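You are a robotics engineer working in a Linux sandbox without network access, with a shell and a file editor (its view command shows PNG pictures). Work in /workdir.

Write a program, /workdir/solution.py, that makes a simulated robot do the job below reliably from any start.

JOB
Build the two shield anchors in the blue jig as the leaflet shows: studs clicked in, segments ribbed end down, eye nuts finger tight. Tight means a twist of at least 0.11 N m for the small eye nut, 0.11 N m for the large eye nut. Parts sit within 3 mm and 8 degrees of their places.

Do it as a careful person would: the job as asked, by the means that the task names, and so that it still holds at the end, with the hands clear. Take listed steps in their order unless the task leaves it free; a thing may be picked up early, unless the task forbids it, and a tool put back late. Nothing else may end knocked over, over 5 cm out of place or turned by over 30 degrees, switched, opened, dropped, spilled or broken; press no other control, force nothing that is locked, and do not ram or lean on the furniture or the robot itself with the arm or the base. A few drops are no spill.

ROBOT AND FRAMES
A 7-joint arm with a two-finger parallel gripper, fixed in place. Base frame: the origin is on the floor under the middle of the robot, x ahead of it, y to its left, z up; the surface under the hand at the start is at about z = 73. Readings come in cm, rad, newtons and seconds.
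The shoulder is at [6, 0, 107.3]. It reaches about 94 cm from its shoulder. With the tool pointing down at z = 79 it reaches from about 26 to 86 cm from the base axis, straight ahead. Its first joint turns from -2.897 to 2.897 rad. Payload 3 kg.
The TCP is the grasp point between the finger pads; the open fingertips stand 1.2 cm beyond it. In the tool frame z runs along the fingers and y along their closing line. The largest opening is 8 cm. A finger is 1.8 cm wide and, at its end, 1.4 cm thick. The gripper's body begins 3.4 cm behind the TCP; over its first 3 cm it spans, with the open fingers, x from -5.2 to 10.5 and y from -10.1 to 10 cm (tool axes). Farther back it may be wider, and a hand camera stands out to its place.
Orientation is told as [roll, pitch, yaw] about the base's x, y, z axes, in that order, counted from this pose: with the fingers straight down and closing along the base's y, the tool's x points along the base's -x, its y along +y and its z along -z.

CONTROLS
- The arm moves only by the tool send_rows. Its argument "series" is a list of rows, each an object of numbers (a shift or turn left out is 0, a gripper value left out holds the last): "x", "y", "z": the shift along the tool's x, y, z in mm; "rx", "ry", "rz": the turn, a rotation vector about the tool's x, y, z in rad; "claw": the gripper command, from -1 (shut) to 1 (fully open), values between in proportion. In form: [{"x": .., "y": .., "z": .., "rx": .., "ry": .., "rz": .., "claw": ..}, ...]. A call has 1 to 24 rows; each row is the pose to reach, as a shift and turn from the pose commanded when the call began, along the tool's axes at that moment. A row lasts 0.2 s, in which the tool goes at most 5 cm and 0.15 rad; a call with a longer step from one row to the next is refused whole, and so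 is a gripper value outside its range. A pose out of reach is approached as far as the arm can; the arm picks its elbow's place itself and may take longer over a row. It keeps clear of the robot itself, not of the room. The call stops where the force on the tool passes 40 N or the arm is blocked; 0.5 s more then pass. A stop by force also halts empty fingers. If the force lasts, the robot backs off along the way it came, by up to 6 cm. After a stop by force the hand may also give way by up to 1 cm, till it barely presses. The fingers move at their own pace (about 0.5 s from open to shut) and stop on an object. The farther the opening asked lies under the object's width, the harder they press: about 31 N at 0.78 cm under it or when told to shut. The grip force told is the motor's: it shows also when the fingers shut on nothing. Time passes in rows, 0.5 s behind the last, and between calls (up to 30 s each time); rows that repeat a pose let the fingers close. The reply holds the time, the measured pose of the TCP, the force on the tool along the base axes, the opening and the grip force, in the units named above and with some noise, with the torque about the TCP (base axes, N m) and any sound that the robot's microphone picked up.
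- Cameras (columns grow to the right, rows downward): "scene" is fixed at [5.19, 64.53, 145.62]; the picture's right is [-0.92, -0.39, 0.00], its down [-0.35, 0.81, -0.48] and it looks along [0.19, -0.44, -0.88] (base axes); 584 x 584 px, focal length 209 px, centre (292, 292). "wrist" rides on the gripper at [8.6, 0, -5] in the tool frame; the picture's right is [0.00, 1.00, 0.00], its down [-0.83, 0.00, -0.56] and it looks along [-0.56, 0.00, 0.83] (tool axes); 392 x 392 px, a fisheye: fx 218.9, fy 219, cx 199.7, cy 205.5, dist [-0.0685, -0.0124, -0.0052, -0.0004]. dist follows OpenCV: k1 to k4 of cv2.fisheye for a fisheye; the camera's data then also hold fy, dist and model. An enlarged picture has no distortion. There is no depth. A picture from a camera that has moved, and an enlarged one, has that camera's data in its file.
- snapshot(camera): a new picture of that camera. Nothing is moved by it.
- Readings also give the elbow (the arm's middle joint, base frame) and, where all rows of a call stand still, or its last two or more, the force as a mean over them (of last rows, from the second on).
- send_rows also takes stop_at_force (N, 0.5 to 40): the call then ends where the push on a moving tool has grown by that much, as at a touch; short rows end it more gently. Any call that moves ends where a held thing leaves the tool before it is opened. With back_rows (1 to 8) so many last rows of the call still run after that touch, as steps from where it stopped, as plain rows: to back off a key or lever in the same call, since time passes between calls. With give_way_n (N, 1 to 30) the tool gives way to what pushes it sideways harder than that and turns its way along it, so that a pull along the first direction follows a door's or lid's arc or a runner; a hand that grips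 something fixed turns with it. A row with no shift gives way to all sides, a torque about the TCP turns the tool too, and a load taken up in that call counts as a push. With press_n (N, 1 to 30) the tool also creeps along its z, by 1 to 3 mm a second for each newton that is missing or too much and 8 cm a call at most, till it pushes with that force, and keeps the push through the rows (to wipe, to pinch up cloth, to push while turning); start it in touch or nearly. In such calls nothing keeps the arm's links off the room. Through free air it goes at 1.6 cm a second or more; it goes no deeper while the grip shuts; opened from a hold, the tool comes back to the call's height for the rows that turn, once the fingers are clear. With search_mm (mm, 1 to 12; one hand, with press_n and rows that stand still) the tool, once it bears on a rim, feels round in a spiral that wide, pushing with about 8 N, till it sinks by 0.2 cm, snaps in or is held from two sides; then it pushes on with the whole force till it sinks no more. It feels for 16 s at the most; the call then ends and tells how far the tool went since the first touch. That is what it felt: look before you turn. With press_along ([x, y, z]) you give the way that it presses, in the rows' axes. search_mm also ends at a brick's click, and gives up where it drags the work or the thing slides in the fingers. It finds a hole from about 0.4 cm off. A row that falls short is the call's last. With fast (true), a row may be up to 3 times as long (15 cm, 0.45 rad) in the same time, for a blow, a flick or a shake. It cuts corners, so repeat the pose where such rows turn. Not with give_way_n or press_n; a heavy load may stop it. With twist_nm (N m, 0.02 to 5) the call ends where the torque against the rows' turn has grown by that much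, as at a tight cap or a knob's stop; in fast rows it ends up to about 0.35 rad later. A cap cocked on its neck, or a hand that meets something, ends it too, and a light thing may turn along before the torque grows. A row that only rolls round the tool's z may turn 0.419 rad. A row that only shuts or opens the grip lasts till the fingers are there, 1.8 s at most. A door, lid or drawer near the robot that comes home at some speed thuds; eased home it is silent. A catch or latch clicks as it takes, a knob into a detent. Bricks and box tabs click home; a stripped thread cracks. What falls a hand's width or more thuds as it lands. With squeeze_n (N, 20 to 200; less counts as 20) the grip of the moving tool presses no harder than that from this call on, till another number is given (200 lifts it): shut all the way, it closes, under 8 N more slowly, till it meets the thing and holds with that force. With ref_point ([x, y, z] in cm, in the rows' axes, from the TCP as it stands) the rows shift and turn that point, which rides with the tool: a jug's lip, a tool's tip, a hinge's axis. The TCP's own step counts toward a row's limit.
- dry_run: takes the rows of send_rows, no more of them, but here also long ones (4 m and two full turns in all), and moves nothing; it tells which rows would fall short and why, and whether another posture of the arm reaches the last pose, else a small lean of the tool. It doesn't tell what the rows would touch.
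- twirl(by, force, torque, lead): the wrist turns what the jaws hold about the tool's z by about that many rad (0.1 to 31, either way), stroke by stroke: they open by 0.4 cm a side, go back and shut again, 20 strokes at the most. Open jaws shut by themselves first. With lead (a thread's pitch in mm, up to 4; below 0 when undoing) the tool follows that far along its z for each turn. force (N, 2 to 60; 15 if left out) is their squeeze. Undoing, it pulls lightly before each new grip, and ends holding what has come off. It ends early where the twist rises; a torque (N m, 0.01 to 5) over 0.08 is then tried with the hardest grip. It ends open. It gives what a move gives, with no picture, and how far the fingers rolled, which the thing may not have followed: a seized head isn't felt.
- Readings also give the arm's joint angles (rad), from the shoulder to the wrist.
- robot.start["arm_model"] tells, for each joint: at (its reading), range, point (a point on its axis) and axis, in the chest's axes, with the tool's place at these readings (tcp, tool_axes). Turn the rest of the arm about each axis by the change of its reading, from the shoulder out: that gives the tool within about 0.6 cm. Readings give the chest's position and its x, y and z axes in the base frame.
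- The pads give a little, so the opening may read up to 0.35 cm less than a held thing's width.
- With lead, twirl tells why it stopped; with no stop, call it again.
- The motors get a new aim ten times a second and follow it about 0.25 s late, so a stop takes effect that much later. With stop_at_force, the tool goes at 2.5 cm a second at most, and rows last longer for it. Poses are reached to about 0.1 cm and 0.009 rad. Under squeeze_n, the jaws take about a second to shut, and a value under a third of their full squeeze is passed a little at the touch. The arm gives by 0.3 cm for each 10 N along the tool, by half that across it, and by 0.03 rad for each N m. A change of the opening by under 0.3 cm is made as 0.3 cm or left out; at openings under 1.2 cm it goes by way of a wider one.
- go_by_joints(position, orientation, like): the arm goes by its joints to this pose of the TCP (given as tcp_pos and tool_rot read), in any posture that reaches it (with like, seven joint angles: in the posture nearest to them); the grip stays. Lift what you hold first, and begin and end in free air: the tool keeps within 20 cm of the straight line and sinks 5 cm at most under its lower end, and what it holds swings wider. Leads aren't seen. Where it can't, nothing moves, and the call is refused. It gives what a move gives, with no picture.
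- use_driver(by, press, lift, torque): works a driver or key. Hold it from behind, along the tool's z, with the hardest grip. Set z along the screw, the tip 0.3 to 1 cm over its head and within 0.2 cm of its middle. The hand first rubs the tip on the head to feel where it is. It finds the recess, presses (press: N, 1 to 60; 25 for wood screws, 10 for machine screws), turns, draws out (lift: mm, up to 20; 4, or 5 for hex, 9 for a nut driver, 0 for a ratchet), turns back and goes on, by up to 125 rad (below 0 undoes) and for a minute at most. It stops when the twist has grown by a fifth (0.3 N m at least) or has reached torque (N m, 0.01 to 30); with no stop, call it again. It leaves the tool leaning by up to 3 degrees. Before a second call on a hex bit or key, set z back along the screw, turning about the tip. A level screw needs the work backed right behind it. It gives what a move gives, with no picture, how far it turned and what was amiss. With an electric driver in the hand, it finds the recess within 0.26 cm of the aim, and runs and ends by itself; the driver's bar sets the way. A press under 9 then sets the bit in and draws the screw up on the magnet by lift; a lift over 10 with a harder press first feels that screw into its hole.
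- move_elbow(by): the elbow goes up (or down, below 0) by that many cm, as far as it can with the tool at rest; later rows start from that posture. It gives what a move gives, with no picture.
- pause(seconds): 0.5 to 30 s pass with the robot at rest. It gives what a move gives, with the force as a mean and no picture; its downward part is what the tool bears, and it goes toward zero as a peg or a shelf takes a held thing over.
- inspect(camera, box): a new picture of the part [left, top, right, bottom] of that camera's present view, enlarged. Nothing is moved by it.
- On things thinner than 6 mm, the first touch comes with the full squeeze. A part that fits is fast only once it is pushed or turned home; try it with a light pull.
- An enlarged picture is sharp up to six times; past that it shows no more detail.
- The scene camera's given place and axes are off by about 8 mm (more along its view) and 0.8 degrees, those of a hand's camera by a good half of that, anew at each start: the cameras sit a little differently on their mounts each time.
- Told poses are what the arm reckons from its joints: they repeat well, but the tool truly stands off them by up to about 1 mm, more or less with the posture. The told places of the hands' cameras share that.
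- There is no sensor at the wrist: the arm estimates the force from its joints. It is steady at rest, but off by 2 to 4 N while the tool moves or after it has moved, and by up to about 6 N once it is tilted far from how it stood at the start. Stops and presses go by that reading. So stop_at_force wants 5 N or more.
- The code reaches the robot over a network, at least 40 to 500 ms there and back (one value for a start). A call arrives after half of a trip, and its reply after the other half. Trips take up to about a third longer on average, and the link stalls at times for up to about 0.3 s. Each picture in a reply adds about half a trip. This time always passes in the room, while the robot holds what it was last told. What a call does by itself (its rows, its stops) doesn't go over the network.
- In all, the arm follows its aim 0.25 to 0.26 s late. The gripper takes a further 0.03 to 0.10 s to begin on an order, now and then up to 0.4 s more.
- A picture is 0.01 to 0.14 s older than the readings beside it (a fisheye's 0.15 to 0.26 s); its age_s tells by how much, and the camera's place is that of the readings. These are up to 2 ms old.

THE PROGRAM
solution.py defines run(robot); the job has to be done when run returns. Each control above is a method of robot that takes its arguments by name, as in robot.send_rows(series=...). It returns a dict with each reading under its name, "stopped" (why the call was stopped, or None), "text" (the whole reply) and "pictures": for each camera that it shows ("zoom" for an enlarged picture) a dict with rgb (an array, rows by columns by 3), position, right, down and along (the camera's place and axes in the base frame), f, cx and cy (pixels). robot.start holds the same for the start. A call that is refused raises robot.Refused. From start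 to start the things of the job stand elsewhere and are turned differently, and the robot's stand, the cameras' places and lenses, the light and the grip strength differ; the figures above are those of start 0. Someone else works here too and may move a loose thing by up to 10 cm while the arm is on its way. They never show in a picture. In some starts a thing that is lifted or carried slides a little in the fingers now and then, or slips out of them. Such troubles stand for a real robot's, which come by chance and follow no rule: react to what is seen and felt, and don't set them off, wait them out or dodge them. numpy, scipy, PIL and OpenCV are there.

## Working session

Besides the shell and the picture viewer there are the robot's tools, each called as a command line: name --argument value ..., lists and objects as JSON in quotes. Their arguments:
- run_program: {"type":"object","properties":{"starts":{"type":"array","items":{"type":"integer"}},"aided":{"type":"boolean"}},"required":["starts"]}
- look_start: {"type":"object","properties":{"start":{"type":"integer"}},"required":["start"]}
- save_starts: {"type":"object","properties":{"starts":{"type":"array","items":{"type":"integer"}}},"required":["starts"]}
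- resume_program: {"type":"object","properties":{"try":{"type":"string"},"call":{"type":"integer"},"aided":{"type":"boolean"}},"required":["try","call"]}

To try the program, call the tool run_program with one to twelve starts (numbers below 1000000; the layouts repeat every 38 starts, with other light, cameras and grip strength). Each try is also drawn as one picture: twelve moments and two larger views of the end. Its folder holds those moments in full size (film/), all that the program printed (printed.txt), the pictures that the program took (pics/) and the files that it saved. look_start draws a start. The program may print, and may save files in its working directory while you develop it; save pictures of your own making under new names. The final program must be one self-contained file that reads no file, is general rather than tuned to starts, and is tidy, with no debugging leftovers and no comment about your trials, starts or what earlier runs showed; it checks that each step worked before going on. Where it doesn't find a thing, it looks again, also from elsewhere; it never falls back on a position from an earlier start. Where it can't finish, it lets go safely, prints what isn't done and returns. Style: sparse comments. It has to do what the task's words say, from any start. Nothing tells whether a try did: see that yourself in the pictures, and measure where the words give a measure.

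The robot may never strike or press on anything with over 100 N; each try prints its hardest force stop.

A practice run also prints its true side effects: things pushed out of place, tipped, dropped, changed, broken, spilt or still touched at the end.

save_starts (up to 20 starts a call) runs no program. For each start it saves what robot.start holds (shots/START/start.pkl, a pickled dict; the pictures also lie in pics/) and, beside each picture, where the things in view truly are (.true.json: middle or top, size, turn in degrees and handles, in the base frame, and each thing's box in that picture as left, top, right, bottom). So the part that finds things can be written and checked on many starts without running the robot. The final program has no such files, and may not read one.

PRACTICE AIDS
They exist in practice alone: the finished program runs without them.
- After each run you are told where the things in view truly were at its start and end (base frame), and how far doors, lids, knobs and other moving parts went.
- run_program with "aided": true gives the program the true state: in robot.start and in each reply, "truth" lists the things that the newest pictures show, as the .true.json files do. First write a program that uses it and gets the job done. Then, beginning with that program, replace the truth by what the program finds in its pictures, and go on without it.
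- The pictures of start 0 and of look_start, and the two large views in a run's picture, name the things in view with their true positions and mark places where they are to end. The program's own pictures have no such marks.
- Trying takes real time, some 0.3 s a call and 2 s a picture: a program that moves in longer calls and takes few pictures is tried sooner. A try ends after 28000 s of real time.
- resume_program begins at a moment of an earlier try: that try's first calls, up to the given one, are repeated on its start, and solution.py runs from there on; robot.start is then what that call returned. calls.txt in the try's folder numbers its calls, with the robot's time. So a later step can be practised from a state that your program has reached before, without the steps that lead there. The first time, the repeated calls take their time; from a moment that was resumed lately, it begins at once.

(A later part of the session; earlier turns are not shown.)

run_program --starts '[235,236,237,239,240,241,242,243,244,245,246,247]'

```text
start 235: the program ran to its end; ended at 3206 s after 1778 calls; force stops 0; side effects: none; picture: runs/065_start235/film.png
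truly, at the start (base frame, cm): small shield segment middle [27.5, 65.9, 77.6], turned -41.0 degrees; small shield segment middle [31.3, 62.7, 77.6], turned -41.0 degrees; small shield segment middle [35.1, 59.4, 77.6], turned -41.0 degrees; small spring band middle [25.9, 29.9, 73.5], turned 104.0 degrees; small shield ferrule middle [39.4, 34.2, 73.6], turned 54.0 degrees; small shield washer middle [34.0, 49.7, 74.8], turned -41.0 degrees; large shield segment middle [61.3, 43.0, 77.3], turned -170.0 degrees; large shield segment middle [64.9, 5.3, 78.2], turned 9.0 degrees; large shield segment middle [83.8, 2.2, 73.6], turned -21.0 degrees; large spring band middle [77.5, 22.9, 73.5], turned 61.0 degrees; large shield ferrule middle [46.8, 21.4, 73.6], turned -6.0 degrees; large shield washer middle [71.8, 6.0, 74.8], turned -45.0 degrees; small cone stud middle [39.6, 55.4, 79.3], turned -41.0 degrees; small eye nut middle [36.8, 26.5, 74.2], turned 86.0 degrees; large cone stud middle [77.8, 11.3, 80.1], turned -45.0 degrees; large eye nut middle [61.8, -6.8, 74.5], turned 11.0 degrees
truly, at the end (base frame, cm): small shield segment middle [45.5, 37.2, 79.7], turned -166.0 degrees; small shield washer middle [45.3, 38.2, 83.7], turned -60.0 degrees; large shield segment middle [53.3, 29.3, 80.3], turned 76.0 degrees; large shield segment middle [54.8, 27.8, 80.3], turned -168.0 degrees; large spring band middle [54.5, 29.0, 80.2], turned 79.0 degrees; large shield ferrule middle [54.5, 29.0, 84.2], turned -7.0 degrees; large shield washer middle [54.5, 29.0, 84.9], turned -15.0 degrees; small cone stud middle [45.3, 38.2, 79.8], turned -59.0 degrees; small eye nut middle [45.3, 38.2, 86.9], turned 172.0 degrees; large cone stud middle [54.4, 29.0, 80.6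], turned -29.0 degrees; large eye nut middle [54.4, 29.0, 88.8], turned 38.0 degrees; shield anchor leaflet middle [69.9, 54.1, 86.3], turned -47.0 degrees; large shield parts board middle [66.8, 10.9, 74.3], turned -45.0 degrees
the small segment slipped out
the small segment slipped out
the large segment slipped out
the large segment slipped out
the large segment slipped out
the large segment slipped out
the large segment had to be shoved
the large segment wasn't gripped
the large segment wasn't gripped
the large segment slipped out
Both anchors are built and tight.

start 236: the program ran to its end; ended at 1359 s after 978 calls; force stops 0; side effects: none; picture: runs/065_start236/film.png
truly, at the start (base frame, cm): small shield segment middle [7.2, 76.5, 77.6], turned -47.0 degrees; small shield segment middle [10.6, 72.9, 77.6], turned -47.0 degrees; small shield segment middle [14.0, 69.3, 77.6], turned -47.0 degrees; small spring band middle [31.9, 65.6, 73.5], turned -86.0 degrees; small shield ferrule middle [45.3, 59.3, 73.6], turned 154.0 degrees; small shield washer middle [11.9, 59.7, 74.8], turned -47.0 degrees; large shield segment middle [25.5, 69.0, 77.3], turned 2.0 degrees; large shield segment middle [43.8, 29.7, 78.2], turned -13.0 degrees; large shield segment middle [55.6, 13.4, 73.6], turned 67.0 degrees; large spring band middle [57.8, 44.8, 73.5], turned 63.0 degrees; large shield ferrule middle [24.1, 42.0, 73.6], turned 102.0 degrees; large shield washer middle [46.9, 21.8, 74.8], turned -63.0 degrees; small cone stud middle [18.0, 64.8, 79.3], turned -47.0 degrees; small eye nut middle [16.7, 44.6, 74.2], turned 60.0 degrees; large cone stud middle [54.3, 24.9, 80.1], turned -63.0 degrees; large eye nut middle [77.6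, 36.1, 74.5], turned 132.0 degrees
truly, at the end (base frame, cm): small spring band middle [27.6, 55.8, 80.2], turned -71.0 degrees; large shield segment middle [35.6, 47.0, 80.3], turned 73.0 degrees; large shield segment middle [37.1, 45.5, 80.3], turned -165.0 degrees; large spring band middle [36.8, 46.6, 80.2], turned 78.0 degrees; large shield ferrule middle [36.8, 46.6, 84.2], turned 147.0 degrees; large shield washer middle [36.8, 46.7, 84.9], turned -46.0 degrees; small cone stud middle [27.6, 55.9, 79.8], turned -47.0 degrees; small eye nut middle [27.6, 55.9, 86.9], turned -162.0 degrees; large cone stud middle [36.8, 46.7, 80.6], turned -30.0 degrees; large eye nut middle [36.8, 46.7, 88.8], turned 71.0 degrees; small shield parts board middle [7.1, 64.8, 74.3], turned -47.0 degrees; shield anchor leaflet middle [51.6, 75.7, 86.3], turned -51.0 degrees; large shield parts board middle [43.8, 28.0, 74.3], turned -63.0 degrees
the large segment has moved
Both anchors are built and tight.

start 237: the program ran to its end; ended at 1254 s after 920 calls; force stops 0; side effects: none; picture: runs/065_start237/film.png
truly, at the start (base frame, cm): small shield segment middle [27.6, 74.4, 77.6], turned -40.0 degrees; small shield segment middle [31.4, 71.2, 77.6], turned -40.0 degrees; small shield segment middle [35.2, 67.9, 77.6], turned -40.0 degrees; small spring band middle [34.9, 43.1, 73.5], turned 124.0 degrees; small shield ferrule middle [22.2, 39.5, 73.6], turned 87.0 degrees; small shield washer middle [34.2, 58.2, 74.8], turned -40.0 degrees; large shield segment middle [65.1, 35.7, 77.3], turned -112.0 degrees; large shield segment middle [66.4, 26.0, 78.2], turned 148.0 degrees; large shield segment middle [81.8, 16.8, 77.3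], turned 136.0 degrees; large spring band middle [59.8, 43.4, 73.5], turned 93.0 degrees; large shield ferrule middle [36.4, 27.5, 73.6], turned -142.0 degrees; large shield washer middle [65.4, 9.6, 74.8], turned -56.0 degrees; small cone stud middle [39.7, 64.0, 79.3], turned -40.0 degrees; small eye nut middle [30.8, 51.4, 75.1], turned 113.0 degrees; large cone stud middle [72.3, 13.6, 80.1], turned -56.0 degrees; large eye nut middle [80.0, 33.3, 74.5], turned -136.0 degrees
truly, at the end (base frame, cm): small spring band middle [41.7, 48.7, 80.2], turned 140.0 degrees; large shield segment middle [49.7, 39.9, 80.3], turned 76.0 degrees; large shield segment middle [51.2, 38.4, 80.3], turned -166.0 degrees; large spring band middle [51.0, 39.6, 80.2], turned 120.0 degrees; large shield ferrule middle [50.9, 39.7, 84.2], turned -128.0 degrees; large shield washer middle [51.0, 39.6, 84.9], turned -15.0 degrees; small cone stud middle [41.7, 48.8, 79.8], turned -44.0 degrees; small eye nut middle [41.7, 48.8, 86.9], turned -142.0 degrees; large cone stud middle [50.9, 39.6, 80.6], turned -31.0 degrees; large eye nut middle [50.9, 39.6, 88.8], turned 53.0 degrees; shield anchor leaflet middle [63.7, 62.7, 86.3], turned -43.0 degrees; small shield parts board middle [28.8, 62.7, 74.3], turned -40.0 degrees
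the large ferrule wasn't gripped
Both anchors are built and tight.

start 239: the program ran to its end; ended at 1285 s after 913 calls; force stops 0; side effects: none; picture: runs/065_start239/film.png
truly, at the start (base frame, cm): small shield segment middle [23.4, 69.9, 77.6], turned -49.0 degrees; small shield segment middle [26.7, 66.2, 77.6], turned -49.0 degrees; small shield segment middle [29.9, 62.4, 77.6], turned -49.0 degrees; small spring band middle [11.9, 46.3, 73.5], turned -51.0 degrees; small shield ferrule middle [14.1, 71.6, 73.6], turned -114.0 degrees; small shield washer middle [27.4, 52.9, 74.8], turned -49.0 degrees; large shield segment middle [42.2, 44.4, 77.3], turned 108.0 degrees; large shield segment middle [38.4, 24.2, 77.3], turned -65.0 degrees; large shield segment middle [71.6, 21.5, 78.2], turned -48.0 degrees; large spring band middle [31.4, 32.1, 73.5], turned 127.0 degrees; large shield ferrule middle [37.5, 15.9, 73.6], turned -72.0 degrees; large shield washer middle [69.2, 12.0, 74.8], turned -48.0 degrees; small cone stud middle [33.8, 57.8, 79.3], turned -49.0 degrees; small eye nut middle [27.6, 26.1, 74.2], turned 124.0 degrees; large cone stud middle [75.6, 17.0, 80.1], turned -48.0 degrees; large eye nut middle [58.2, 17.8, 75.4], turned -143.0 degrees
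truly, at the end (base frame, cm): small shield segment middle [35.4, 42.4, 79.7], turned -45.0 degrees; small shield segment middle [34.9, 40.7, 79.7], turned -165.0 degrees; small shield segment middle [33.6, 42.0, 79.7], turned 73.0 degrees; small spring band middle [34.7, 41.7, 80.2], turned -66.0 degrees; small shield washer middle [34.7, 41.7, 83.7], turned -30.0 degrees; large shield segment middle [44.2, 31.4, 80.3], turned -166.0 degrees; large shield segment middle [42.7, 32.9, 80.3], turned 76.0 degrees; large spring band middle [43.9, 32.6, 80.2], turned 173.0 degrees; large shield ferrule middle [43.9, 32.6, 84.2], turned -22.0 degrees; large shield washer middle [43.8, 32.6, 84.9], turned 15.0 degrees; small eye nut middle [34.6, 41.7, 86.9], turned -95.0 degrees; large cone stud middle [43.8, 32.5, 80.6], turned -12.0 degrees; large eye nut middle [43.8, 32.5, 88.8], turned 73.0 degrees; shield anchor leaflet middle [64.1, 52.8, 86.3], turned -47.0 degrees
the small ferrule slipped out
Both anchors are built and tight.

start 240: the program ran to its end; ended at 1332 s after 907 calls; force stops 0; side effects: none; picture: runs/065_start240/film.png
truly, at the start (base frame, cm): small shield segment middle [13.0, 78.3, 77.6], turned -41.0 degrees; small shield segment middle [16.7, 75.0, 77.6], turned -41.0 degrees; small shield segment middle [20.5, 71.7, 77.6], turned -41.0 degrees; small spring band middle [7.1, 64.3, 74.4], turned 110.0 degrees; small shield ferrule middle [4.5, 71.8, 74.5], turned -154.0 degrees; small shield washer middle [19.2, 62.0, 74.8], turned -41.0 degrees; large shield segment middle [50.3, 52.8, 77.3], turned 166.0 degrees; large shield segment middle [49.6, 59.5, 77.3], turned -108.0 degrees; large shield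 segment middle [66.9, 42.6, 78.2], turned -33.0 degrees; large spring band middle [44.2, 28.6, 73.5], turned -153.0 degrees; large shield ferrule middle [27.0, 43.6, 73.6], turned -30.0 degrees; large shield washer middle [67.1, 32.8, 74.8], turned -33.0 degrees; small cone stud middle [24.9, 67.6, 79.3], turned -41.0 degrees; small eye nut middle [36.4, 72.2, 74.2], turned -3.0 degrees; large cone stud middle [71.8, 39.3, 80.1], turned -33.0 degrees; large eye nut middle [77.6, 21.3, 74.5], turned -21.0 degrees
truly, at the end (base frame, cm): small spring band middle [34.7, 55.8, 80.2], turned 84.0 degrees; small shield washer middle [34.6, 55.9, 83.7], turned -61.0 degrees; large shield segment middle [44.1, 45.5, 80.3], turned -165.0 degrees; large shield segment middle [42.6, 47.0, 80.3], turned 73.0 degrees; large shield segment middle [44.7, 47.5, 80.3], turned -44.0 degrees; large spring band middle [43.9, 46.6, 80.2], turned -156.0 degrees; large shield ferrule middle [43.8, 46.7, 84.2], turned -61.0 degrees; large shield washer middle [43.8, 46.6, 84.9], turned -16.0 degrees; small cone stud middle [34.6, 55.9, 79.8], turned -61.0 degrees; small eye nut middle [34.6, 55.9, 86.9], turned -143.0 degrees; large cone stud middle [43.8, 46.7, 80.6], turned -14.0 degrees; large eye nut middle [43.8, 46.7, 88.8], turned 57.0 degrees; shield anchor leaflet middle [62.0, 71.9, 86.3], turned -42.0 degrees; small shield parts board middle [14.0, 66.6, 74.3], turned -41.0 degrees
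the large segment slipped out
Both anchors are built and tight.

start 241: the program ran to its end; ended at 1447 s after 892 calls; force stops 0; side effects: none; picture: runs/065_start241/film.png
truly, at the start (base frame, cm): small shield segment middle [63.2, 29.1, 77.6], turned -90.0 degrees; small shield segment middle [63.2, 24.1, 77.6], turned -90.0 degrees; small shield segment middle [63.2, 19.1, 77.6], turned -90.0 degrees; small spring band middle [38.0, -4.7, 73.5], turned -170.0 degrees; small shield ferrule middle [39.7, 4.7, 73.6], turned -37.0 degrees; small shield washer middle [55.1, 13.6, 74.8], turned -90.0 degrees; large shield segment middle [62.7, -11.0, 77.3], turned -159.0 degrees; large shield segment middle [63.1, -16.9, 77.3], turned 151.0 degrees; large shield segment middle [62.7, -20.8, 77.3], turned 177.0 degrees; large spring band middle [34.0, -38.8, 73.5], turned -145.0 degrees; large shield ferrule middle [41.0, -21.3, 74.1], turned -12.0 degrees; large shield washer middle [50.0, -41.5, 74.8], turned -90.0 degrees; small cone stud middle [63.1, 13.1, 79.3], turned -90.0 degrees; small eye nut middle [47.0, 14.4, 75.1], turned 58.0 degrees; large cone stud middle [58.0, -42.0, 80.1], turned -90.0 degrees; large eye nut middle [56.3, -55.5, 74.5], turned 61.0 degrees
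truly, at the end (base frame, cm): small shield segment middle [53.5, -0.9, 79.7], turned 149.0 degrees; small shield segment middle [53.5, 0.9, 79.7], turned 32.0 degrees; small spring band middle [54.1, 0.0, 80.2], turned -121.0 degrees; small shield washer middle [54.1, 0.0, 83.7], turned -105.0 degrees; large shield segment middle [53.4, -11.9, 80.3], turned 31.0 degrees; large shield segment middle [53.4, -14.1, 80.3], turned 147.0 degrees; large spring band middle [54.1, -13.0, 80.2], turned -129.0 degrees; large shield ferrule middle [54.0, -13.0, 84.2], turned -58.0 degrees; large shield washer middle [54.1, -13.0, 84.9], turned -60.0 degrees; small cone stud middle [54.0, 0.0, 79.8], turned -104.0 degrees; small eye nut middle [54.0, 0.0, 86.9], turned 144.0 degrees; large cone stud middle [54.0, -13.0, 80.6], turned -60.0 degrees; large eye nut middle [54.0, -13.0, 88.8], turned 26.0 degrees; shield anchor leaflet middle [78.8, -0.3, 86.3], turned -88.0 degrees; large shield parts board middle [50.0, -34.5, 74.3], turned -90.0 degrees
Both anchors are built and tight.

start 242: the program ran to its end; ended at 1263 s after 916 calls; force stops 0; side effects: none; picture: runs/065_start242/film.png
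truly, at the start (base frame, cm): small shield segment middle [20.1, 50.9, 77.6], turned -35.0 degrees; small shield segment middle [24.2, 48.1, 77.6], turned -35.0 degrees; small shield segment middle [28.4, 45.3, 77.6], turned -35.0 degrees; small spring band middle [38.5, 29.4, 73.5], turned 38.0 degrees; small shield ferrule middle [31.8, 67.5, 73.6], turned -89.0 degrees; small shield washer middle [28.3, 35.5, 74.8], turned -35.0 degrees; large shield segment middle [35.0, 25.8, 77.3], turned 104.0 degrees; large shield segment middle [46.2, 14.4, 77.3], turned -148.0 degrees; large shield segment middle [67.8, 6.5, 78.2], turned 13.0 degrees; large spring band middle [46.5, 41.4, 73.5], turned 35.0 degrees; large shield ferrule middle [59.2, 5.3, 74.5], turned 132.0 degrees; large shield washer middle [68.2, 0.0, 74.8], turned -52.0 degrees; small cone stud middle [33.2, 41.8, 79.3], turned -35.0 degrees; small eye nut middle [40.3, 50.2, 74.2], turned 140.0 degrees; large cone stud middle [74.8, 4.6, 80.1], turned -52.0 degrees; large eye nut middle [64.4, -6.8, 75.4], turned 135.0 degrees
truly, at the end (base frame, cm): small shield segment middle [42.4, 35.4, 79.7], turned -45.0 degrees; small spring band middle [41.8, 34.7, 80.2], turned 144.0 degrees; small shield washer middle [41.7, 34.7, 83.7], turned -75.0 degrees; large shield segment middle [51.2, 24.3, 80.3], turned -167.0 degrees; large shield segment middle [49.7, 25.8, 80.3], turned 76.0 degrees; large shield segment middle [51.8, 26.3, 80.3], turned -45.0 degrees; large spring band middle [51.0, 25.5, 80.2], turned 96.0 degrees; large shield ferrule middle [50.9, 25.5, 84.2], turned 148.0 degrees; large shield washer middle [50.9, 25.5, 84.9], turned -16.0 degrees; small cone stud middle [41.7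, 34.7, 79.8], turned -45.0 degrees; small eye nut middle [41.7, 34.7, 86.9], turned -172.0 degrees; large cone stud middle [50.9, 25.5, 80.6], turned -30.0 degrees; large eye nut middle [50.9, 25.5, 88.8], turned 72.0 degrees; shield anchor leaflet middle [72.9, 41.9, 86.3], turned -31.0 degrees; small shield parts board middle [22.5, 39.5, 74.3], turned -35.0 degrees; large shield parts board middle [63.9, 5.5, 74.3], turned -52.0 degrees
Both anchors are built and tight.

start 243: the program ran to its end; ended at 3991 s after 2573 calls; force stops 0; side effects: none; picture: runs/065_start243/film.png
truly, at the start (base frame, cm): small shield segment middle [19.5, 68.1, 77.6], turned -40.0 degrees; small shield segment middle [23.3, 64.9, 77.6], turned -40.0 degrees; small shield segment middle [27.1, 61.7, 77.6], turned -40.0 degrees; small spring band middle [24.9, 76.8, 73.5], turned 173.0 degrees; small shield ferrule middle [23.1, 47.5, 74.5], turned 151.0 degrees; small shield washer middle [26.1, 51.9, 74.8], turned -40.0 degrees; large shield segment middle [38.4, 34.0, 77.3], turned -148.0 degrees; large shield segment middle [76.8, 43.9, 77.3], turned 149.0 degrees; large shield segment middle [79.6, 39.1, 77.3], turned 140.0 degrees; large spring band middle [41.8, 28.7, 73.5], turned 33.0 degrees; large shield ferrule middle [52.3, 24.6, 74.5], turned 96.0 degrees; large shield washer middle [66.1, 16.4, 74.8], turned -48.0 degrees; small cone stud middle [31.7, 57.7, 79.3], turned -40.0 degrees; small eye nut middle [55.8, 53.8, 74.2], turned 99.0 degrees; large cone stud middle [72.4, 21.3, 80.1], turned -48.0 degrees; large eye nut middle [82.7, 12.6, 74.5], turned -38.0 degrees
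truly, at the end (base frame, cm): small shield segment middle [42.5, 49.7, 79.7], turned -44.0 degrees; small shield segment middle [42.0, 47.8, 79.7], turned -165.0 degrees; small shield segment middle [40.7, 49.0, 79.7], turned 72.0 degrees; small spring band middle [24.9, 76.8, 73.5], turned 173.0 degrees; small shield ferrule middle [22.5, 46.5, 74.5], turned 153.0 degrees; small shield washer middle [25.4, 51.0, 74.8], turned -39.0 degrees; large shield segment middle [51.3, 38.3, 80.3], turned -164.0 degrees; large shield segment middle [49.5, 40.0, 80.3], turned 74.0 degrees; large shield segment middle [84.3, 44.3, 73.6], turned 139.0 degrees; large spring band middle [41.8, 28.7, 73.5], turned 33.0 degrees; large shield ferrule middle [52.3, 24.6, 74.5], turned 96.0 degrees; large shield washer middle [66.1, 16.4, 74.8], turned -48.0 degrees; small cone stud middle [41.7, 48.8, 79.8], turned -44.0 degrees; small eye nut middle [55.8, 53.8, 74.2], turned 99.0 degrees; large cone stud middle [50.9, 39.6, 80.6], turned -14.0 degrees; large eye nut middle [82.7, 12.6, 74.5], turned -38.0 degrees
the large segment slipped out
the large segment had to be shoved
the large segment can't be gripped where it lies
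the large segment can't be gripped where it lies
the large segment has moved
the large segment can't be gripped where it lies
the large segment wasn't gripped
the large segment has moved
the large segment can't be gripped where it lies
the large segment has moved
the large segment can't be gripped where it lies
the large segment has moved
Stopped: the large segment couldn't be fitted.
Not done: large segment not fitted; large washer not fitted; large eye nut not fitted; small eye nut not fitted; large band not fitted; small washer not fitted; small band not fitted; large ferrule not fitted; small ferrule not fitted; small eye nut not tight; large eye nut not tight

start 244: the program ran to its end; ended at 1671 s after 1017 calls; force stops 0; side effects: none; picture: runs/065_start244/film.png
truly, at the start (base frame, cm): small shield segment middle [30.2, 72.9, 77.6], turned -46.0 degrees; small shield segment middle [33.7, 69.3, 77.6], turned -46.0 degrees; small shield segment middle [37.2, 65.7, 77.6], turned -46.0 degrees; small spring band middle [11.9, 51.9, 73.5], turned 161.0 degrees; small shield ferrule middle [41.4, 51.0, 74.0], turned -76.0 degrees; small shield washer middle [35.3, 56.1, 74.8], turned -46.0 degrees; large shield segment middle [63.2, 41.1, 77.3], turned 43.0 degrees; large shield segment middle [79.7, 34.6, 77.3], turned -53.0 degrees; large shield segment middle [72.4, 4.9, 77.3], turned 128.0 degrees; large spring band middle [60.5, 13.2, 74.4], turned 28.0 degrees; large shield ferrule middle [47.9, 32.1, 73.6], turned 156.0 degrees; large shield washer middle [71.8, 13.1, 74.8], turned -45.0 degrees; small cone stud middle [41.4, 61.4, 79.3], turned -46.0 degrees; small eye nut middle [39.9, 39.6, 74.2], turned 95.0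 degrees; large cone stud middle [77.8, 18.4, 80.1], turned -45.0 degrees; large eye nut middle [81.6, 25.2, 74.5], turned 120.0 degrees
truly, at the end (base frame, cm): small shield segment middle [44.3, 45.5, 79.7], turned 74.0 degrees; small spring band middle [45.3, 45.2, 80.2], turned 84.0 degrees; small shield washer middle [45.3, 45.3, 83.8], turned -60.0 degrees; large shield segment middle [53.3, 36.4, 80.3], turned 75.0 degrees; large shield segment middle [54.8, 34.9, 80.3], turned -167.0 degrees; large spring band middle [54.5, 36.1, 80.2], turned 68.0 degrees; large shield ferrule middle [54.5, 36.1, 84.2], turned 171.0 degrees; large shield washer middle [54.4, 36.1, 84.9], turned -30.0 degrees; small eye nut middle [45.3, 45.3, 86.9], turned -97.0 degrees; large cone stud middle [54.4, 36.1, 80.6], turned -29.0 degrees; large eye nut middle [54.4, 36.1, 88.8], turned 41.0 degrees; shield anchor leaflet middle [66.4, 64.2, 86.3], turned -54.0 degrees
the large band slipped out
Both anchors are built and tight.

start 245: the program ran to its end; ended at 1644 s after 1214 calls; force stops 0; side effects: none; picture: runs/065_start245/film.png
truly, at the start (base frame, cm): small shield segment middle [25.6, 70.8, 77.6], turned -44.0 degrees; small shield segment middle [29.2, 67.4, 77.6], turned -44.0 degrees; small shield segment middle [32.8, 63.9, 77.6], turned -44.0 degrees; small spring band middle [24.1, 39.9, 73.5], turned -43.0 degrees; small shield ferrule middle [54.2, 51.8, 73.6], turned 12.0 degrees; small shield washer middle [31.1, 54.3, 74.8], turned -44.0 degrees; large shield segment middle [38.6, 28.0, 77.3], turned -108.0 degrees; large shield segment middle [56.3, 41.3, 77.3], turned -159.0 degrees; large shield segment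 middle [82.0, 28.9, 77.3], turned 54.0 degrees; large spring band middle [50.1, 45.9, 73.5], turned -15.0 degrees; large shield ferrule middle [39.2, 19.2, 73.6], turned -113.0 degrees; large shield washer middle [65.9, 7.4, 74.8], turned -37.0 degrees; small cone stud middle [37.0, 59.7, 79.3], turned -44.0 degrees; small eye nut middle [32.8, 35.3, 74.2], turned -172.0 degrees; large cone stud middle [71.1, 13.4, 80.1], turned -37.0 degrees; large eye nut middle [71.2, 28.8, 74.5], turned -146.0 degrees
truly, at the end (base frame, cm): small shield segment middle [40.7, 42.0, 79.7], turned 74.0 degrees; small spring band middle [41.7, 41.6, 80.2], turned -60.0 degrees; small shield washer middle [41.8, 41.7, 83.7], turned -60.0 degrees; large shield segment middle [51.3, 31.3, 80.3], turned -168.0 degrees; large shield segment middle [49.7, 32.9, 80.3], turned 76.0 degrees; large spring band middle [51.0, 32.6, 80.2], turned 172.0 degrees; large shield ferrule middle [51.0, 32.5, 84.2], turned 172.0 degrees; large shield washer middle [51.0, 32.6, 85.0], turned -16.0 degrees; small eye nut middle [41.7, 41.7, 86.9], turned -93.0 degrees; large cone stud middle [50.9, 32.5, 80.6], turned -15.0 degrees; large eye nut middle [50.9, 32.5, 88.8], turned 60.0 degrees; shield anchor leaflet middle [66.0, 61.1, 86.3], turned -42.0 degrees; large shield parts board middle [60.3, 11.6, 74.3], turned -37.0 degrees
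the large band slipped out
the large washer slipped out
the large washer slipped out
Both anchors are built and tight.

start 246: the program ran to its end; ended at 1761 s after 1093 calls; force stops 0; side effects: none; picture: runs/065_start246/film.png
truly, at the start (base frame, cm): small shield segment middle [37.6, 80.8, 77.6], turned -51.0 degrees; small shield segment middle [40.8, 76.9, 77.6], turned -51.0 degrees; small shield segment middle [44.0, 73.1, 77.6], turned -51.0 degrees; small spring band middle [25.9, 57.6, 73.5], turned 142.0 degrees; small shield ferrule middle [30.2, 48.9, 73.6], turned 140.0 degrees; small shield washer middle [41.2, 63.7, 74.8], turned -51.0 degrees; large shield segment middle [47.9, 35.1, 73.6], turned 21.0 degrees; large shield segment middle [54.5, 29.4, 73.6], turned -149.0 degrees; large shield segment middle [84.5, 36.2, 77.3], turned -177.0 degrees; large spring band middle [77.6, 33.8, 73.5], turned 100.0 degrees; large shield ferrule middle [69.0, 37.4, 73.6], turned -32.0 degrees; large shield washer middle [71.0, 12.7, 74.8], turned -40.0 degrees; small cone stud middle [47.7, 68.4, 79.3], turned -51.0 degrees; small eye nut middle [44.0, 42.4, 74.2], turned 76.0 degrees; large cone stud middle [76.5, 18.6, 80.1], turned -40.0 degrees; large eye nut middle [67.3, 6.0, 75.4], turned -166.0 degrees
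truly, at the end (base frame, cm): small shield segment middle [49.0, 47.8, 79.7], turned -165.0 degrees; small spring band middle [48.8, 48.7, 80.2], turned 143.0 degrees; small shield washer middle [48.8, 48.7, 83.7], turned -60.0 degrees; large shield segment middle [56.8, 39.9, 80.3], turned 76.0 degrees; large shield segment middle [58.3, 38.4, 80.3], turned -168.0 degrees; large shield segment middle [58.8, 40.5, 80.3], turned -45.0 degrees; large spring band middle [58.0, 39.6, 80.2], turned 101.0 degrees; large shield ferrule middle [58.0, 39.6, 84.2], turned 27.0 degrees; large shield washer middle [57.9, 39.6, 84.9], turned -1.0 degrees; small cone stud middle [48.8, 48.8, 79.8], turned -56.0 degrees; small eye nut middle [48.8, 48.8, 86.9], turned -156.0 degrees; large cone stud middle [58.0, 39.6, 80.6], turned -29.0 degrees; large eye nut middle [58.0, 39.6, 88.8], turned 25.0 degrees; shield anchor leaflet middle [78.8, 62.9, 86.3], turned -41.0 degrees; large shield parts board middle [65.6, 17.2, 74.3], turned -40.0 degrees
the large segment has moved
Both anchors are built and tight.

start 247: the program ran to its end; ended at 1565 s after 910 calls; force stops 0; side effects: none; picture: runs/065_start247/film.png
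truly, at the start (base frame, cm): small shield segment middle [18.1, 68.5, 77.6], turned -41.0 degrees; small shield segment middle [21.9, 65.2, 77.6], turned -41.0 degrees; small shield segment middle [25.7, 61.9, 77.6], turned -41.0 degrees; small spring band middle [5.4, 58.2, 74.4], turned 34.0 degrees; small shield ferrule middle [25.4, 38.9, 73.6], turned -110.0 degrees; small shield washer middle [24.5, 52.2, 74.8], turned -41.0 degrees; large shield segment middle [38.8, 29.8, 77.3], turned -150.0 degrees; large shield segment middle [74.0, 26.7, 78.2], turned -70.0 degrees; large shield segment middle [75.6, 21.9, 78.2], turned -70.0 degrees; large spring band middle [45.5, 46.7, 73.5], turned 93.0 degrees; large shield ferrule middle [59.3, 43.6, 73.6], turned 2.0 degrees; large shield washer middle [69.9, 14.0, 74.8], turned -70.0 degrees; small cone stud middle [30.1, 57.9, 79.3], turned -41.0 degrees; small eye nut middle [35.7, 34.4, 74.2], turned 14.0 degrees; large cone stud middle [77.6, 16.3, 80.1], turned -70.0 degrees; large eye nut middle [54.9, 5.2, 74.5], turned 109.0 degrees
truly, at the end (base frame, cm): small shield segment middle [38.9, 46.0, 79.7], turned -44.0 degrees; small shield segment middle [38.4, 44.3, 79.7], turned -165.0 degrees; small shield segment middle [37.2, 45.5, 79.7], turned 73.0 degrees; small spring band middle [38.2, 45.2, 80.2], turned 1.0 degrees; small shield ferrule middle [38.2, 45.2, 83.0], turned -95.0 degrees; small shield washer middle [38.2, 45.3, 83.7], turned -60.0 degrees; large shield segment middle [47.7, 34.9, 80.3], turned -168.0 degrees; large shield segment middle [46.2, 36.4, 80.3], turned 75.0 degrees; large spring band middle [47.4, 36.1, 80.2], turned -56.0 degrees; large shield ferrule middle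 [47.4, 36.1, 84.2], turned 1.0 degrees; large shield washer middle [47.3, 36.1, 84.9], turned -46.0 degrees; small cone stud middle [38.2, 45.3, 79.8], turned -45.0 degrees; small eye nut middle [38.2, 45.3, 86.9], turned -174.0 degrees; large cone stud middle [47.4, 36.1, 80.6], turned -45.0 degrees; large eye nut middle [47.4, 36.1, 88.8], turned 71.0 degrees; small shield parts board middle [19.2, 56.8, 74.3], turned -41.0 degrees
Both anchors are built and tight.
```

View /workdir/runs/065_start243/film.png

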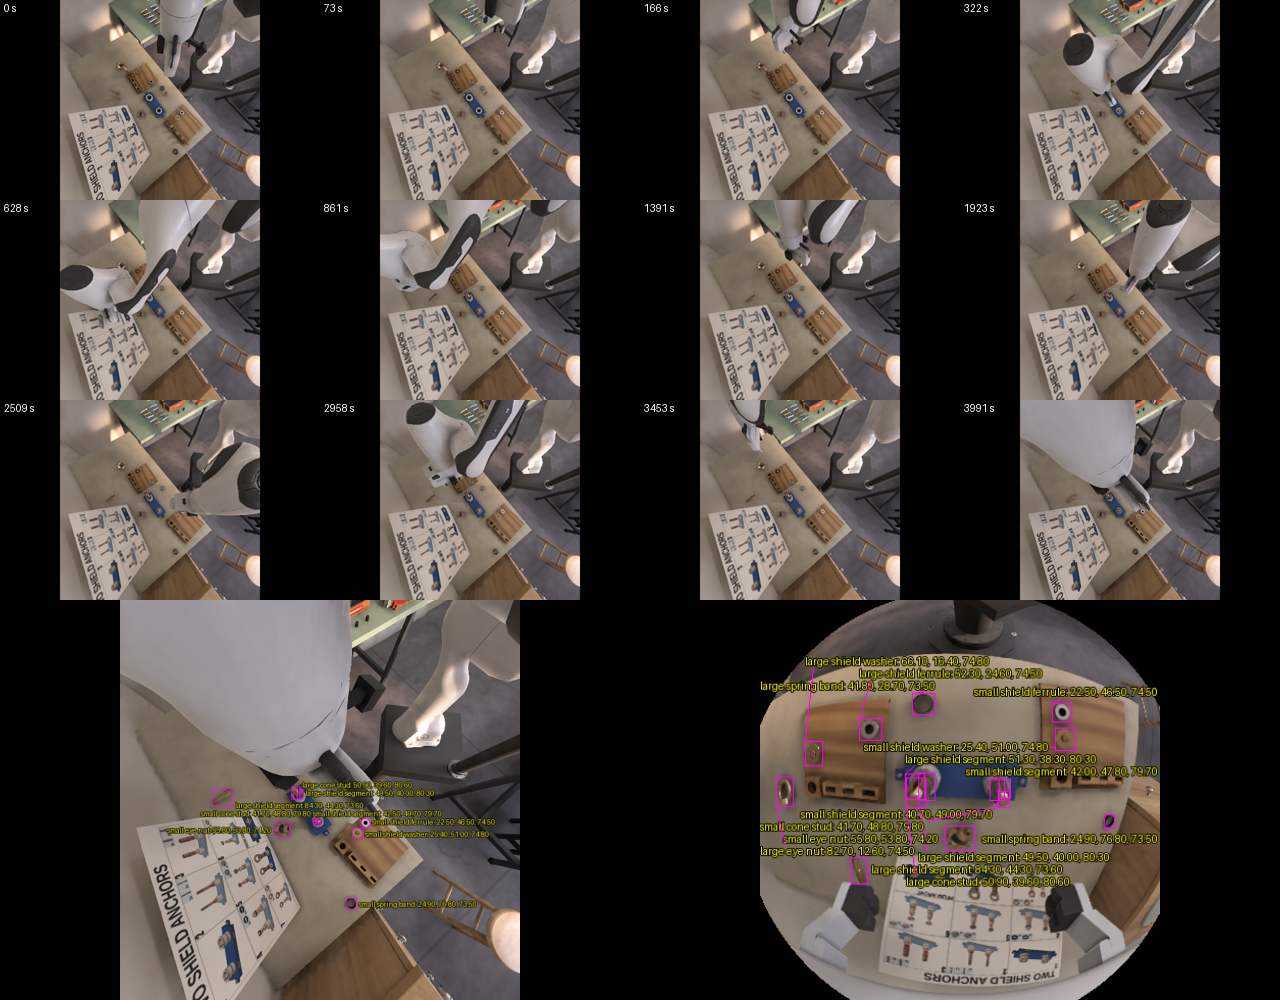

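```bash
cd /workdir && cat runs/065_start243/printed.txt; ls runs/065_start243 | head; ls runs/065_start243/pics | wc -l; cat tx.py; cat src/zres.py; cat src/y.py
```

```text
the large segment slipped out
the large segment had to be shoved
the large segment can't be gripped where it lies
the large segment can't be gripped where it lies
the large segment has moved
the large segment can't be gripped where it lies
the large segment wasn't gripped
the large segment has moved
the large segment can't be gripped where it lies
the large segment has moved
the large segment can't be gripped where it lies
the large segment has moved
Stopped: the large segment couldn't be fitted.
Not done: large segment not fitted; large washer not fitted; large eye nut not fitted; small eye nut not fitted; large band not fitted; small washer not fitted; small band not fitted; large ferrule not fitted; small ferrule not fitted; small eye nut not tight; large eye nut not tight
calls.txt
film
film.png
pics
printed.txt
solution.py
2302
import sys,re
r,a,b=sys.argv[1],int(sys.argv[2]),int(sys.argv[3])
for blk in open(f'runs/{r}/texts.txt').read().split('# ')[1:]:
    L=blk.split('\n'); n=int(L[0].split()[0])
    if a<=n<=b:
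        g=lambda k:[l.split(': ',1)[1] for l in L if l.startswith(k)][0].replace(', ',' ')
        h=L[0].replace("'",'').replace(', ',' ').replace('send_rows ','').replace(': ',':')
        if 'go_by' in h: h=f'{n} joints'
        h=re.sub(r'press_along:\[.*?\]','',h); h=re.sub(r' r?[xyz]:-?0\.0\b(?!\d)','',h)
        ex=[l[:90] for l in L[1:] if l and not l.startswith(('t:','tcp','tool_','wrist','moment','grip','joint','elbow','chest'))]
        print(h,'t',g('t:'),g('tcp_pos'),'F',g('wrist_force'),'w',g('gripper_w'),*ex)
def restore(robot,name,k=-1):
    import glob
    d=pickle.load(open(sorted(glob.glob(f'/workdir/runs/{name}/survey*.pkl'))[k],'rb'))
    now=robot.start; robot=Dev(robot); robot.start=pickle.load(open(f"/workdir/shots/{int(name.split('start')[1])%38}/start.pkl",'rb'))
    a=Arm(robot); a.read(now); a.aim=a.tool; a.mount=Pose(*d['mount']); a.told_mount=Pose(*d['tm']); a.looks=100
    S=lambda k,z:{'jig':JIG,'leaflet':LEAFLET,'chest':CHEST}.get(k) or (BOARDS[z] if k=='board' else PARTS[z][k])
    un=lambda L:[Body(S(k,z),Pose(p,R),s) for k,z,p,R,s in L]
    b=Bench(a); b.fixed=un(d['fixed']); b.loose=un(d['loose']); b.built=un(d['built']); b.frame=b.fixed[0].pose
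    B=Builder(b); B.scout.boards=b.fixed[1:3]; B.scout.warmth=d.get('warmth',0); DEBUG['T']=[]
    return B,b,a
def pack(bs): return [(b.shape.kind,getattr(b.shape,'size',BOARDS.index(b.shape) if b.shape in BOARDS else None),b.pose.p,b.pose.R,b.score) for b in bs]
def hook(cls,name):
    def deco(f):
        old=getattr(cls,name); setattr(cls,name,lambda *a,**k:f(old,*a,**k))
    return deco
def vs(b):
    T=[t for t in truth_bodies(DEBUG['truth'] or []) if t.shape is b.shape]
    if not T: return ''
    t=min(T,key=lambda t:norm(t.middle-b.middle)); return f"err{(b.middle-t.middle).round(2)} tilt {angle_between(b.pose.z,EZ)/DEG:.0f}/{angle_between(t.pose.z,EZ)/DEG:.0f}"
@hook(Arm,'look')
def _(old,self,c,r):
    p=old(self,c,r); DEBUG.setdefault('looks',[]).append(dict(n=DEBUG['n'],c=c,r=r,w=self.opening)); p.n=DEBUG['n']; DEBUG['pic']=p; return p
_lr=looks_right
def looks_right(body,pictures,others,w):
    ok=_lr(body,pictures,others,w); c=[c for c in (p.colour(body,others) for p in pictures) if c]; s=''
    if DEBUG['T']:
        tr=min(DEBUG['T'],key=lambda t:norm(t.middle-body.middle)); d=norm(tr.middle-body.middle); s=('TRUE' if tr.shape is body.shape and d<.4 else 'false '+tr.shape.name)+' %.2f'%d
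    with open('cands.txt','a') as f: print([p.n for p in pictures],body.shape.name,'%.2f vote %.2f'%(body.score,getattr(body,'vote',0)),(np.mean(c,0)-[0,w]).round(2) if c else '',ok,s,body.middle.round(1),file=f)
    return ok
_settle=settle
def settle(g,*a):
    b=_settle(g,*a); b.vote=g.score; DEBUG['settles']=DEBUG.get('settles',0)+1; return b
_search=search
def search(*a,**k):
    DEBUG['found']=_search(*a,**k); return DEBUG['found']
@hook(Scout,'collect')
def _(old,self,*a):
    b=self.bench; m=b.missing(); old(self,*a); a=self.arm
    if len(m)>11: log('fixed',[(x.shape.kind,b.frame.local(x.pose.p).round(1).tolist(),round(float(x.score),2)) for x in b.fixed[1:]])
    log('collect: missing',[k.name for k in b.missing()],'cpu',round(time.process_time()),'settles',DEBUG.get('settles'),'wrong',[(x.shape.name,round(float(x.score),2)) for x in b.loose if DEBUG['T'] and len(m)>11 and not any(t.shape is x.shape and norm(t.middle-x.middle)<.5 for t in DEBUG['T'])],[(x.shape.name,round(float(x.score),2),x.middle.round(1).tolist(),round(angle_between(x.pose.z,EZ)/DEG)) for x in b.loose if m[x.shape]] if len(m)<4 else '')
    pickle.dump(dict(truth=a.robot.start.get('truth'),fixed=pack(b.fixed),loose=pack(b.loose),built=pack(b.built),mount=(a.mount.p,a.mount.R),warmth=self.warmth,tm=(a.told_mount.p,a.told_mount.R),looks=DEBUG['looks']),open(f"survey_{DEBUG['n']:04d}.pkl",'wb'))
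@hook(Handler,'review')
def _(old,self,part,pictures):
    try: b=old(self,part,pictures); log('  review %.2f %.2f'%(DEBUG['found'].score,b.score),(b.middle-part.middle).round(2),vs(b)); dump('rev',pictures[-1],[b]); return b
    except Lost: log('  review LOST %.2f'%DEBUG['found'].score,vs(part)); dump('lost',pictures[-1],[DEBUG['found']]); raise
@hook(Handler,'seize')
def _(old,self,plan):
    log('pick',plan.part.shape.name,self.bench.frame.local(plan.part.middle).round(1),'cost %.1f open %.1f low %d lean %.0f'%(plan.cost,plan.opening,plan.low,angle_between(plan.station.pose.z,-EZ)/DEG)); r=old(self,plan)
    if not r: log('  REPLAN')
    return r
@hook(Handler,'check_held')
def _(old,self):
    h=self.bench.held; old(self); g=self.bench.held; b=Body(g.shape,DEBUG['pic'].fingers.pose@g.pose,g.score)
    log('  held w%.2f %.2f (wide %.2f)'%(self.arm.opening,g.score*(g is not h),DEBUG['found'].score),(g.middle-h.middle).round(2),(rotvec(g.pose.R@h.pose.R.T)/DEG).round(),vs(b)); dump('held',DEBUG['pic'],[b])
for nm in('lower','press'):
    @hook(Handler,nm)
    def _(old,self,*a,**k):
        e=self.bench.frame.R.T@(self.arm.tool(self.bench.held.pose.p)-a[0].p); h=old(self,*a,**k); log('  '+old.__name__,'%.2f'%h,'from',e.round(2),'to',(self.bench.frame.R.T@(self.arm.tool(self.bench.held.pose.p)-a[0].p))[:2].round(2),self.arm.force.round(),(self.arm.reply['stopped'] or '')[:50],self.arm.sounds[-1:]); return h
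@hook(Builder,'confirm')
def _(old,self,part,*a):
    r=old(self,part,*a); b=DEBUG['found']; log('  confirm',r,'%.2f'%b.score,self.bench.frame.local(b.pose.p).round(2),vs(b)); dump('conf',DEBUG['pic'],[b],self.bench.around(b.middle)); return r
@hook(Builder,'see_nut')
def _(old,self,nut):
    try: return old(self,nut)
    finally: b=DEBUG['found']; log('  nut %.2f'%b.score,self.bench.frame.local(b.pose.p).round(2),vs(b)); dump('nut',DEBUG['pic'],[b])
@hook(Builder,'roll')
def _(old,self,*a,**k):
    q=self.arm.q[6]; r=old(self,*a,**k)
    if 'twist_nm' in k: log('  roll %.2f of %.2f'%(self.arm.q[6]-q,a[0]),'w',self.arm.opening,'M',self.arm.reply['moment'][2],self.arm.force.round(),(self.arm.reply['stopped'] or '')[:50])
    return r
@hook(Builder,'recover')
def _(old,self,loss): log('RECOVER',loss.args[0]); return old(self,loss)
@hook(Handler,'set_down')
def _(old,self,t): log('  SETDOWN'); return old(self,t)
@hook(Handler,'drag')
def _(old,self,t): log('  DRAG',t); return old(self,t)
@hook(Builder,'sunk')
def _(old,self,t,h):
    r=old(self,t,h); log('  sunk',r,'%.2f'%(self.height_over(t)-h),(self.bench.frame.R.T@self.slant()).round(2)); return r
@hook(Builder,'mount')
def _(old,self,shape):
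    b=self.bench; a=self.arm
    pickle.dump(dict(truth=DEBUG['truth'],fixed=pack(b.fixed),loose=pack(b.loose),built=pack(b.built),mount=(a.mount.p,a.mount.R),warmth=self.scout.warmth,tm=(a.told_mount.p,a.told_mount.R),looks=DEBUG.get('looks',[])),open(f"survey_{DEBUG['n']:04d}m.pkl",'wb'))
    return old(self,shape)
@hook(Builder,'build')
def _(old,self):
    try: old(self)
    except Exception:
        import traceback; log('EXC',traceback.format_exc()[-1500:]); raise
@hook(Builder,'lodged')
def _(old,self,shape):
    global search
    s0=search
    def s1(g,pics,*a,**k):
        b=s0(g,pics,*a,**k); log('  lodged',shape.name,'%.2f'%b.score,self.bench.frame.local(b.pose.p).round(2),vs(b)); dump('lodged',pics[-1],[b]); return b
    search=s1
    try: return old(self,shape)
    finally: search=s0
@hook(Builder,'gauge')
def _(old,self,stud):
    r=old(self,stud); log('  gauge',r,self.bench.built[-1].pose.p-stud.pose.p if r else ''); return r
@hook(Handler,'shove')
def _(old,self,p): log('  SHOVE',p.part.shape.name,self.bench.frame.local(p.part.middle).round(1),(self.bench.frame.R.T@p.way).round(1),p.opening,'top'*p.on_top,'cost %.1f'%p.station.cost); return old(self,p)
@hook(Builder,'embrace')
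def _(old,self,shape):
    a=self.arm; out=[]
    for _ in old(self,shape):
        f,p=a.force,a.tool; yield; out.append('%.2f F%.0f d%.2f'%(a.opening-2*shape.rim,(a.force-f)@a.tool.R[:,1],p.local(a.tool.p)[1])+(' STOP' if a.reply['stopped'] else ''))
    log('  embrace',shape.name,' | '.join(out))
_run=run
def run(robot):
    import resource
    t0=time.time(); robot=Dev(robot); DEBUG['T']=truth_bodies(robot.start.get('truth') or []); _run(robot)
    print('real',round(time.time()-t0),'cpu',round(time.process_time()),'MB',resource.getrusage(0).ru_maxrss//1024)
```

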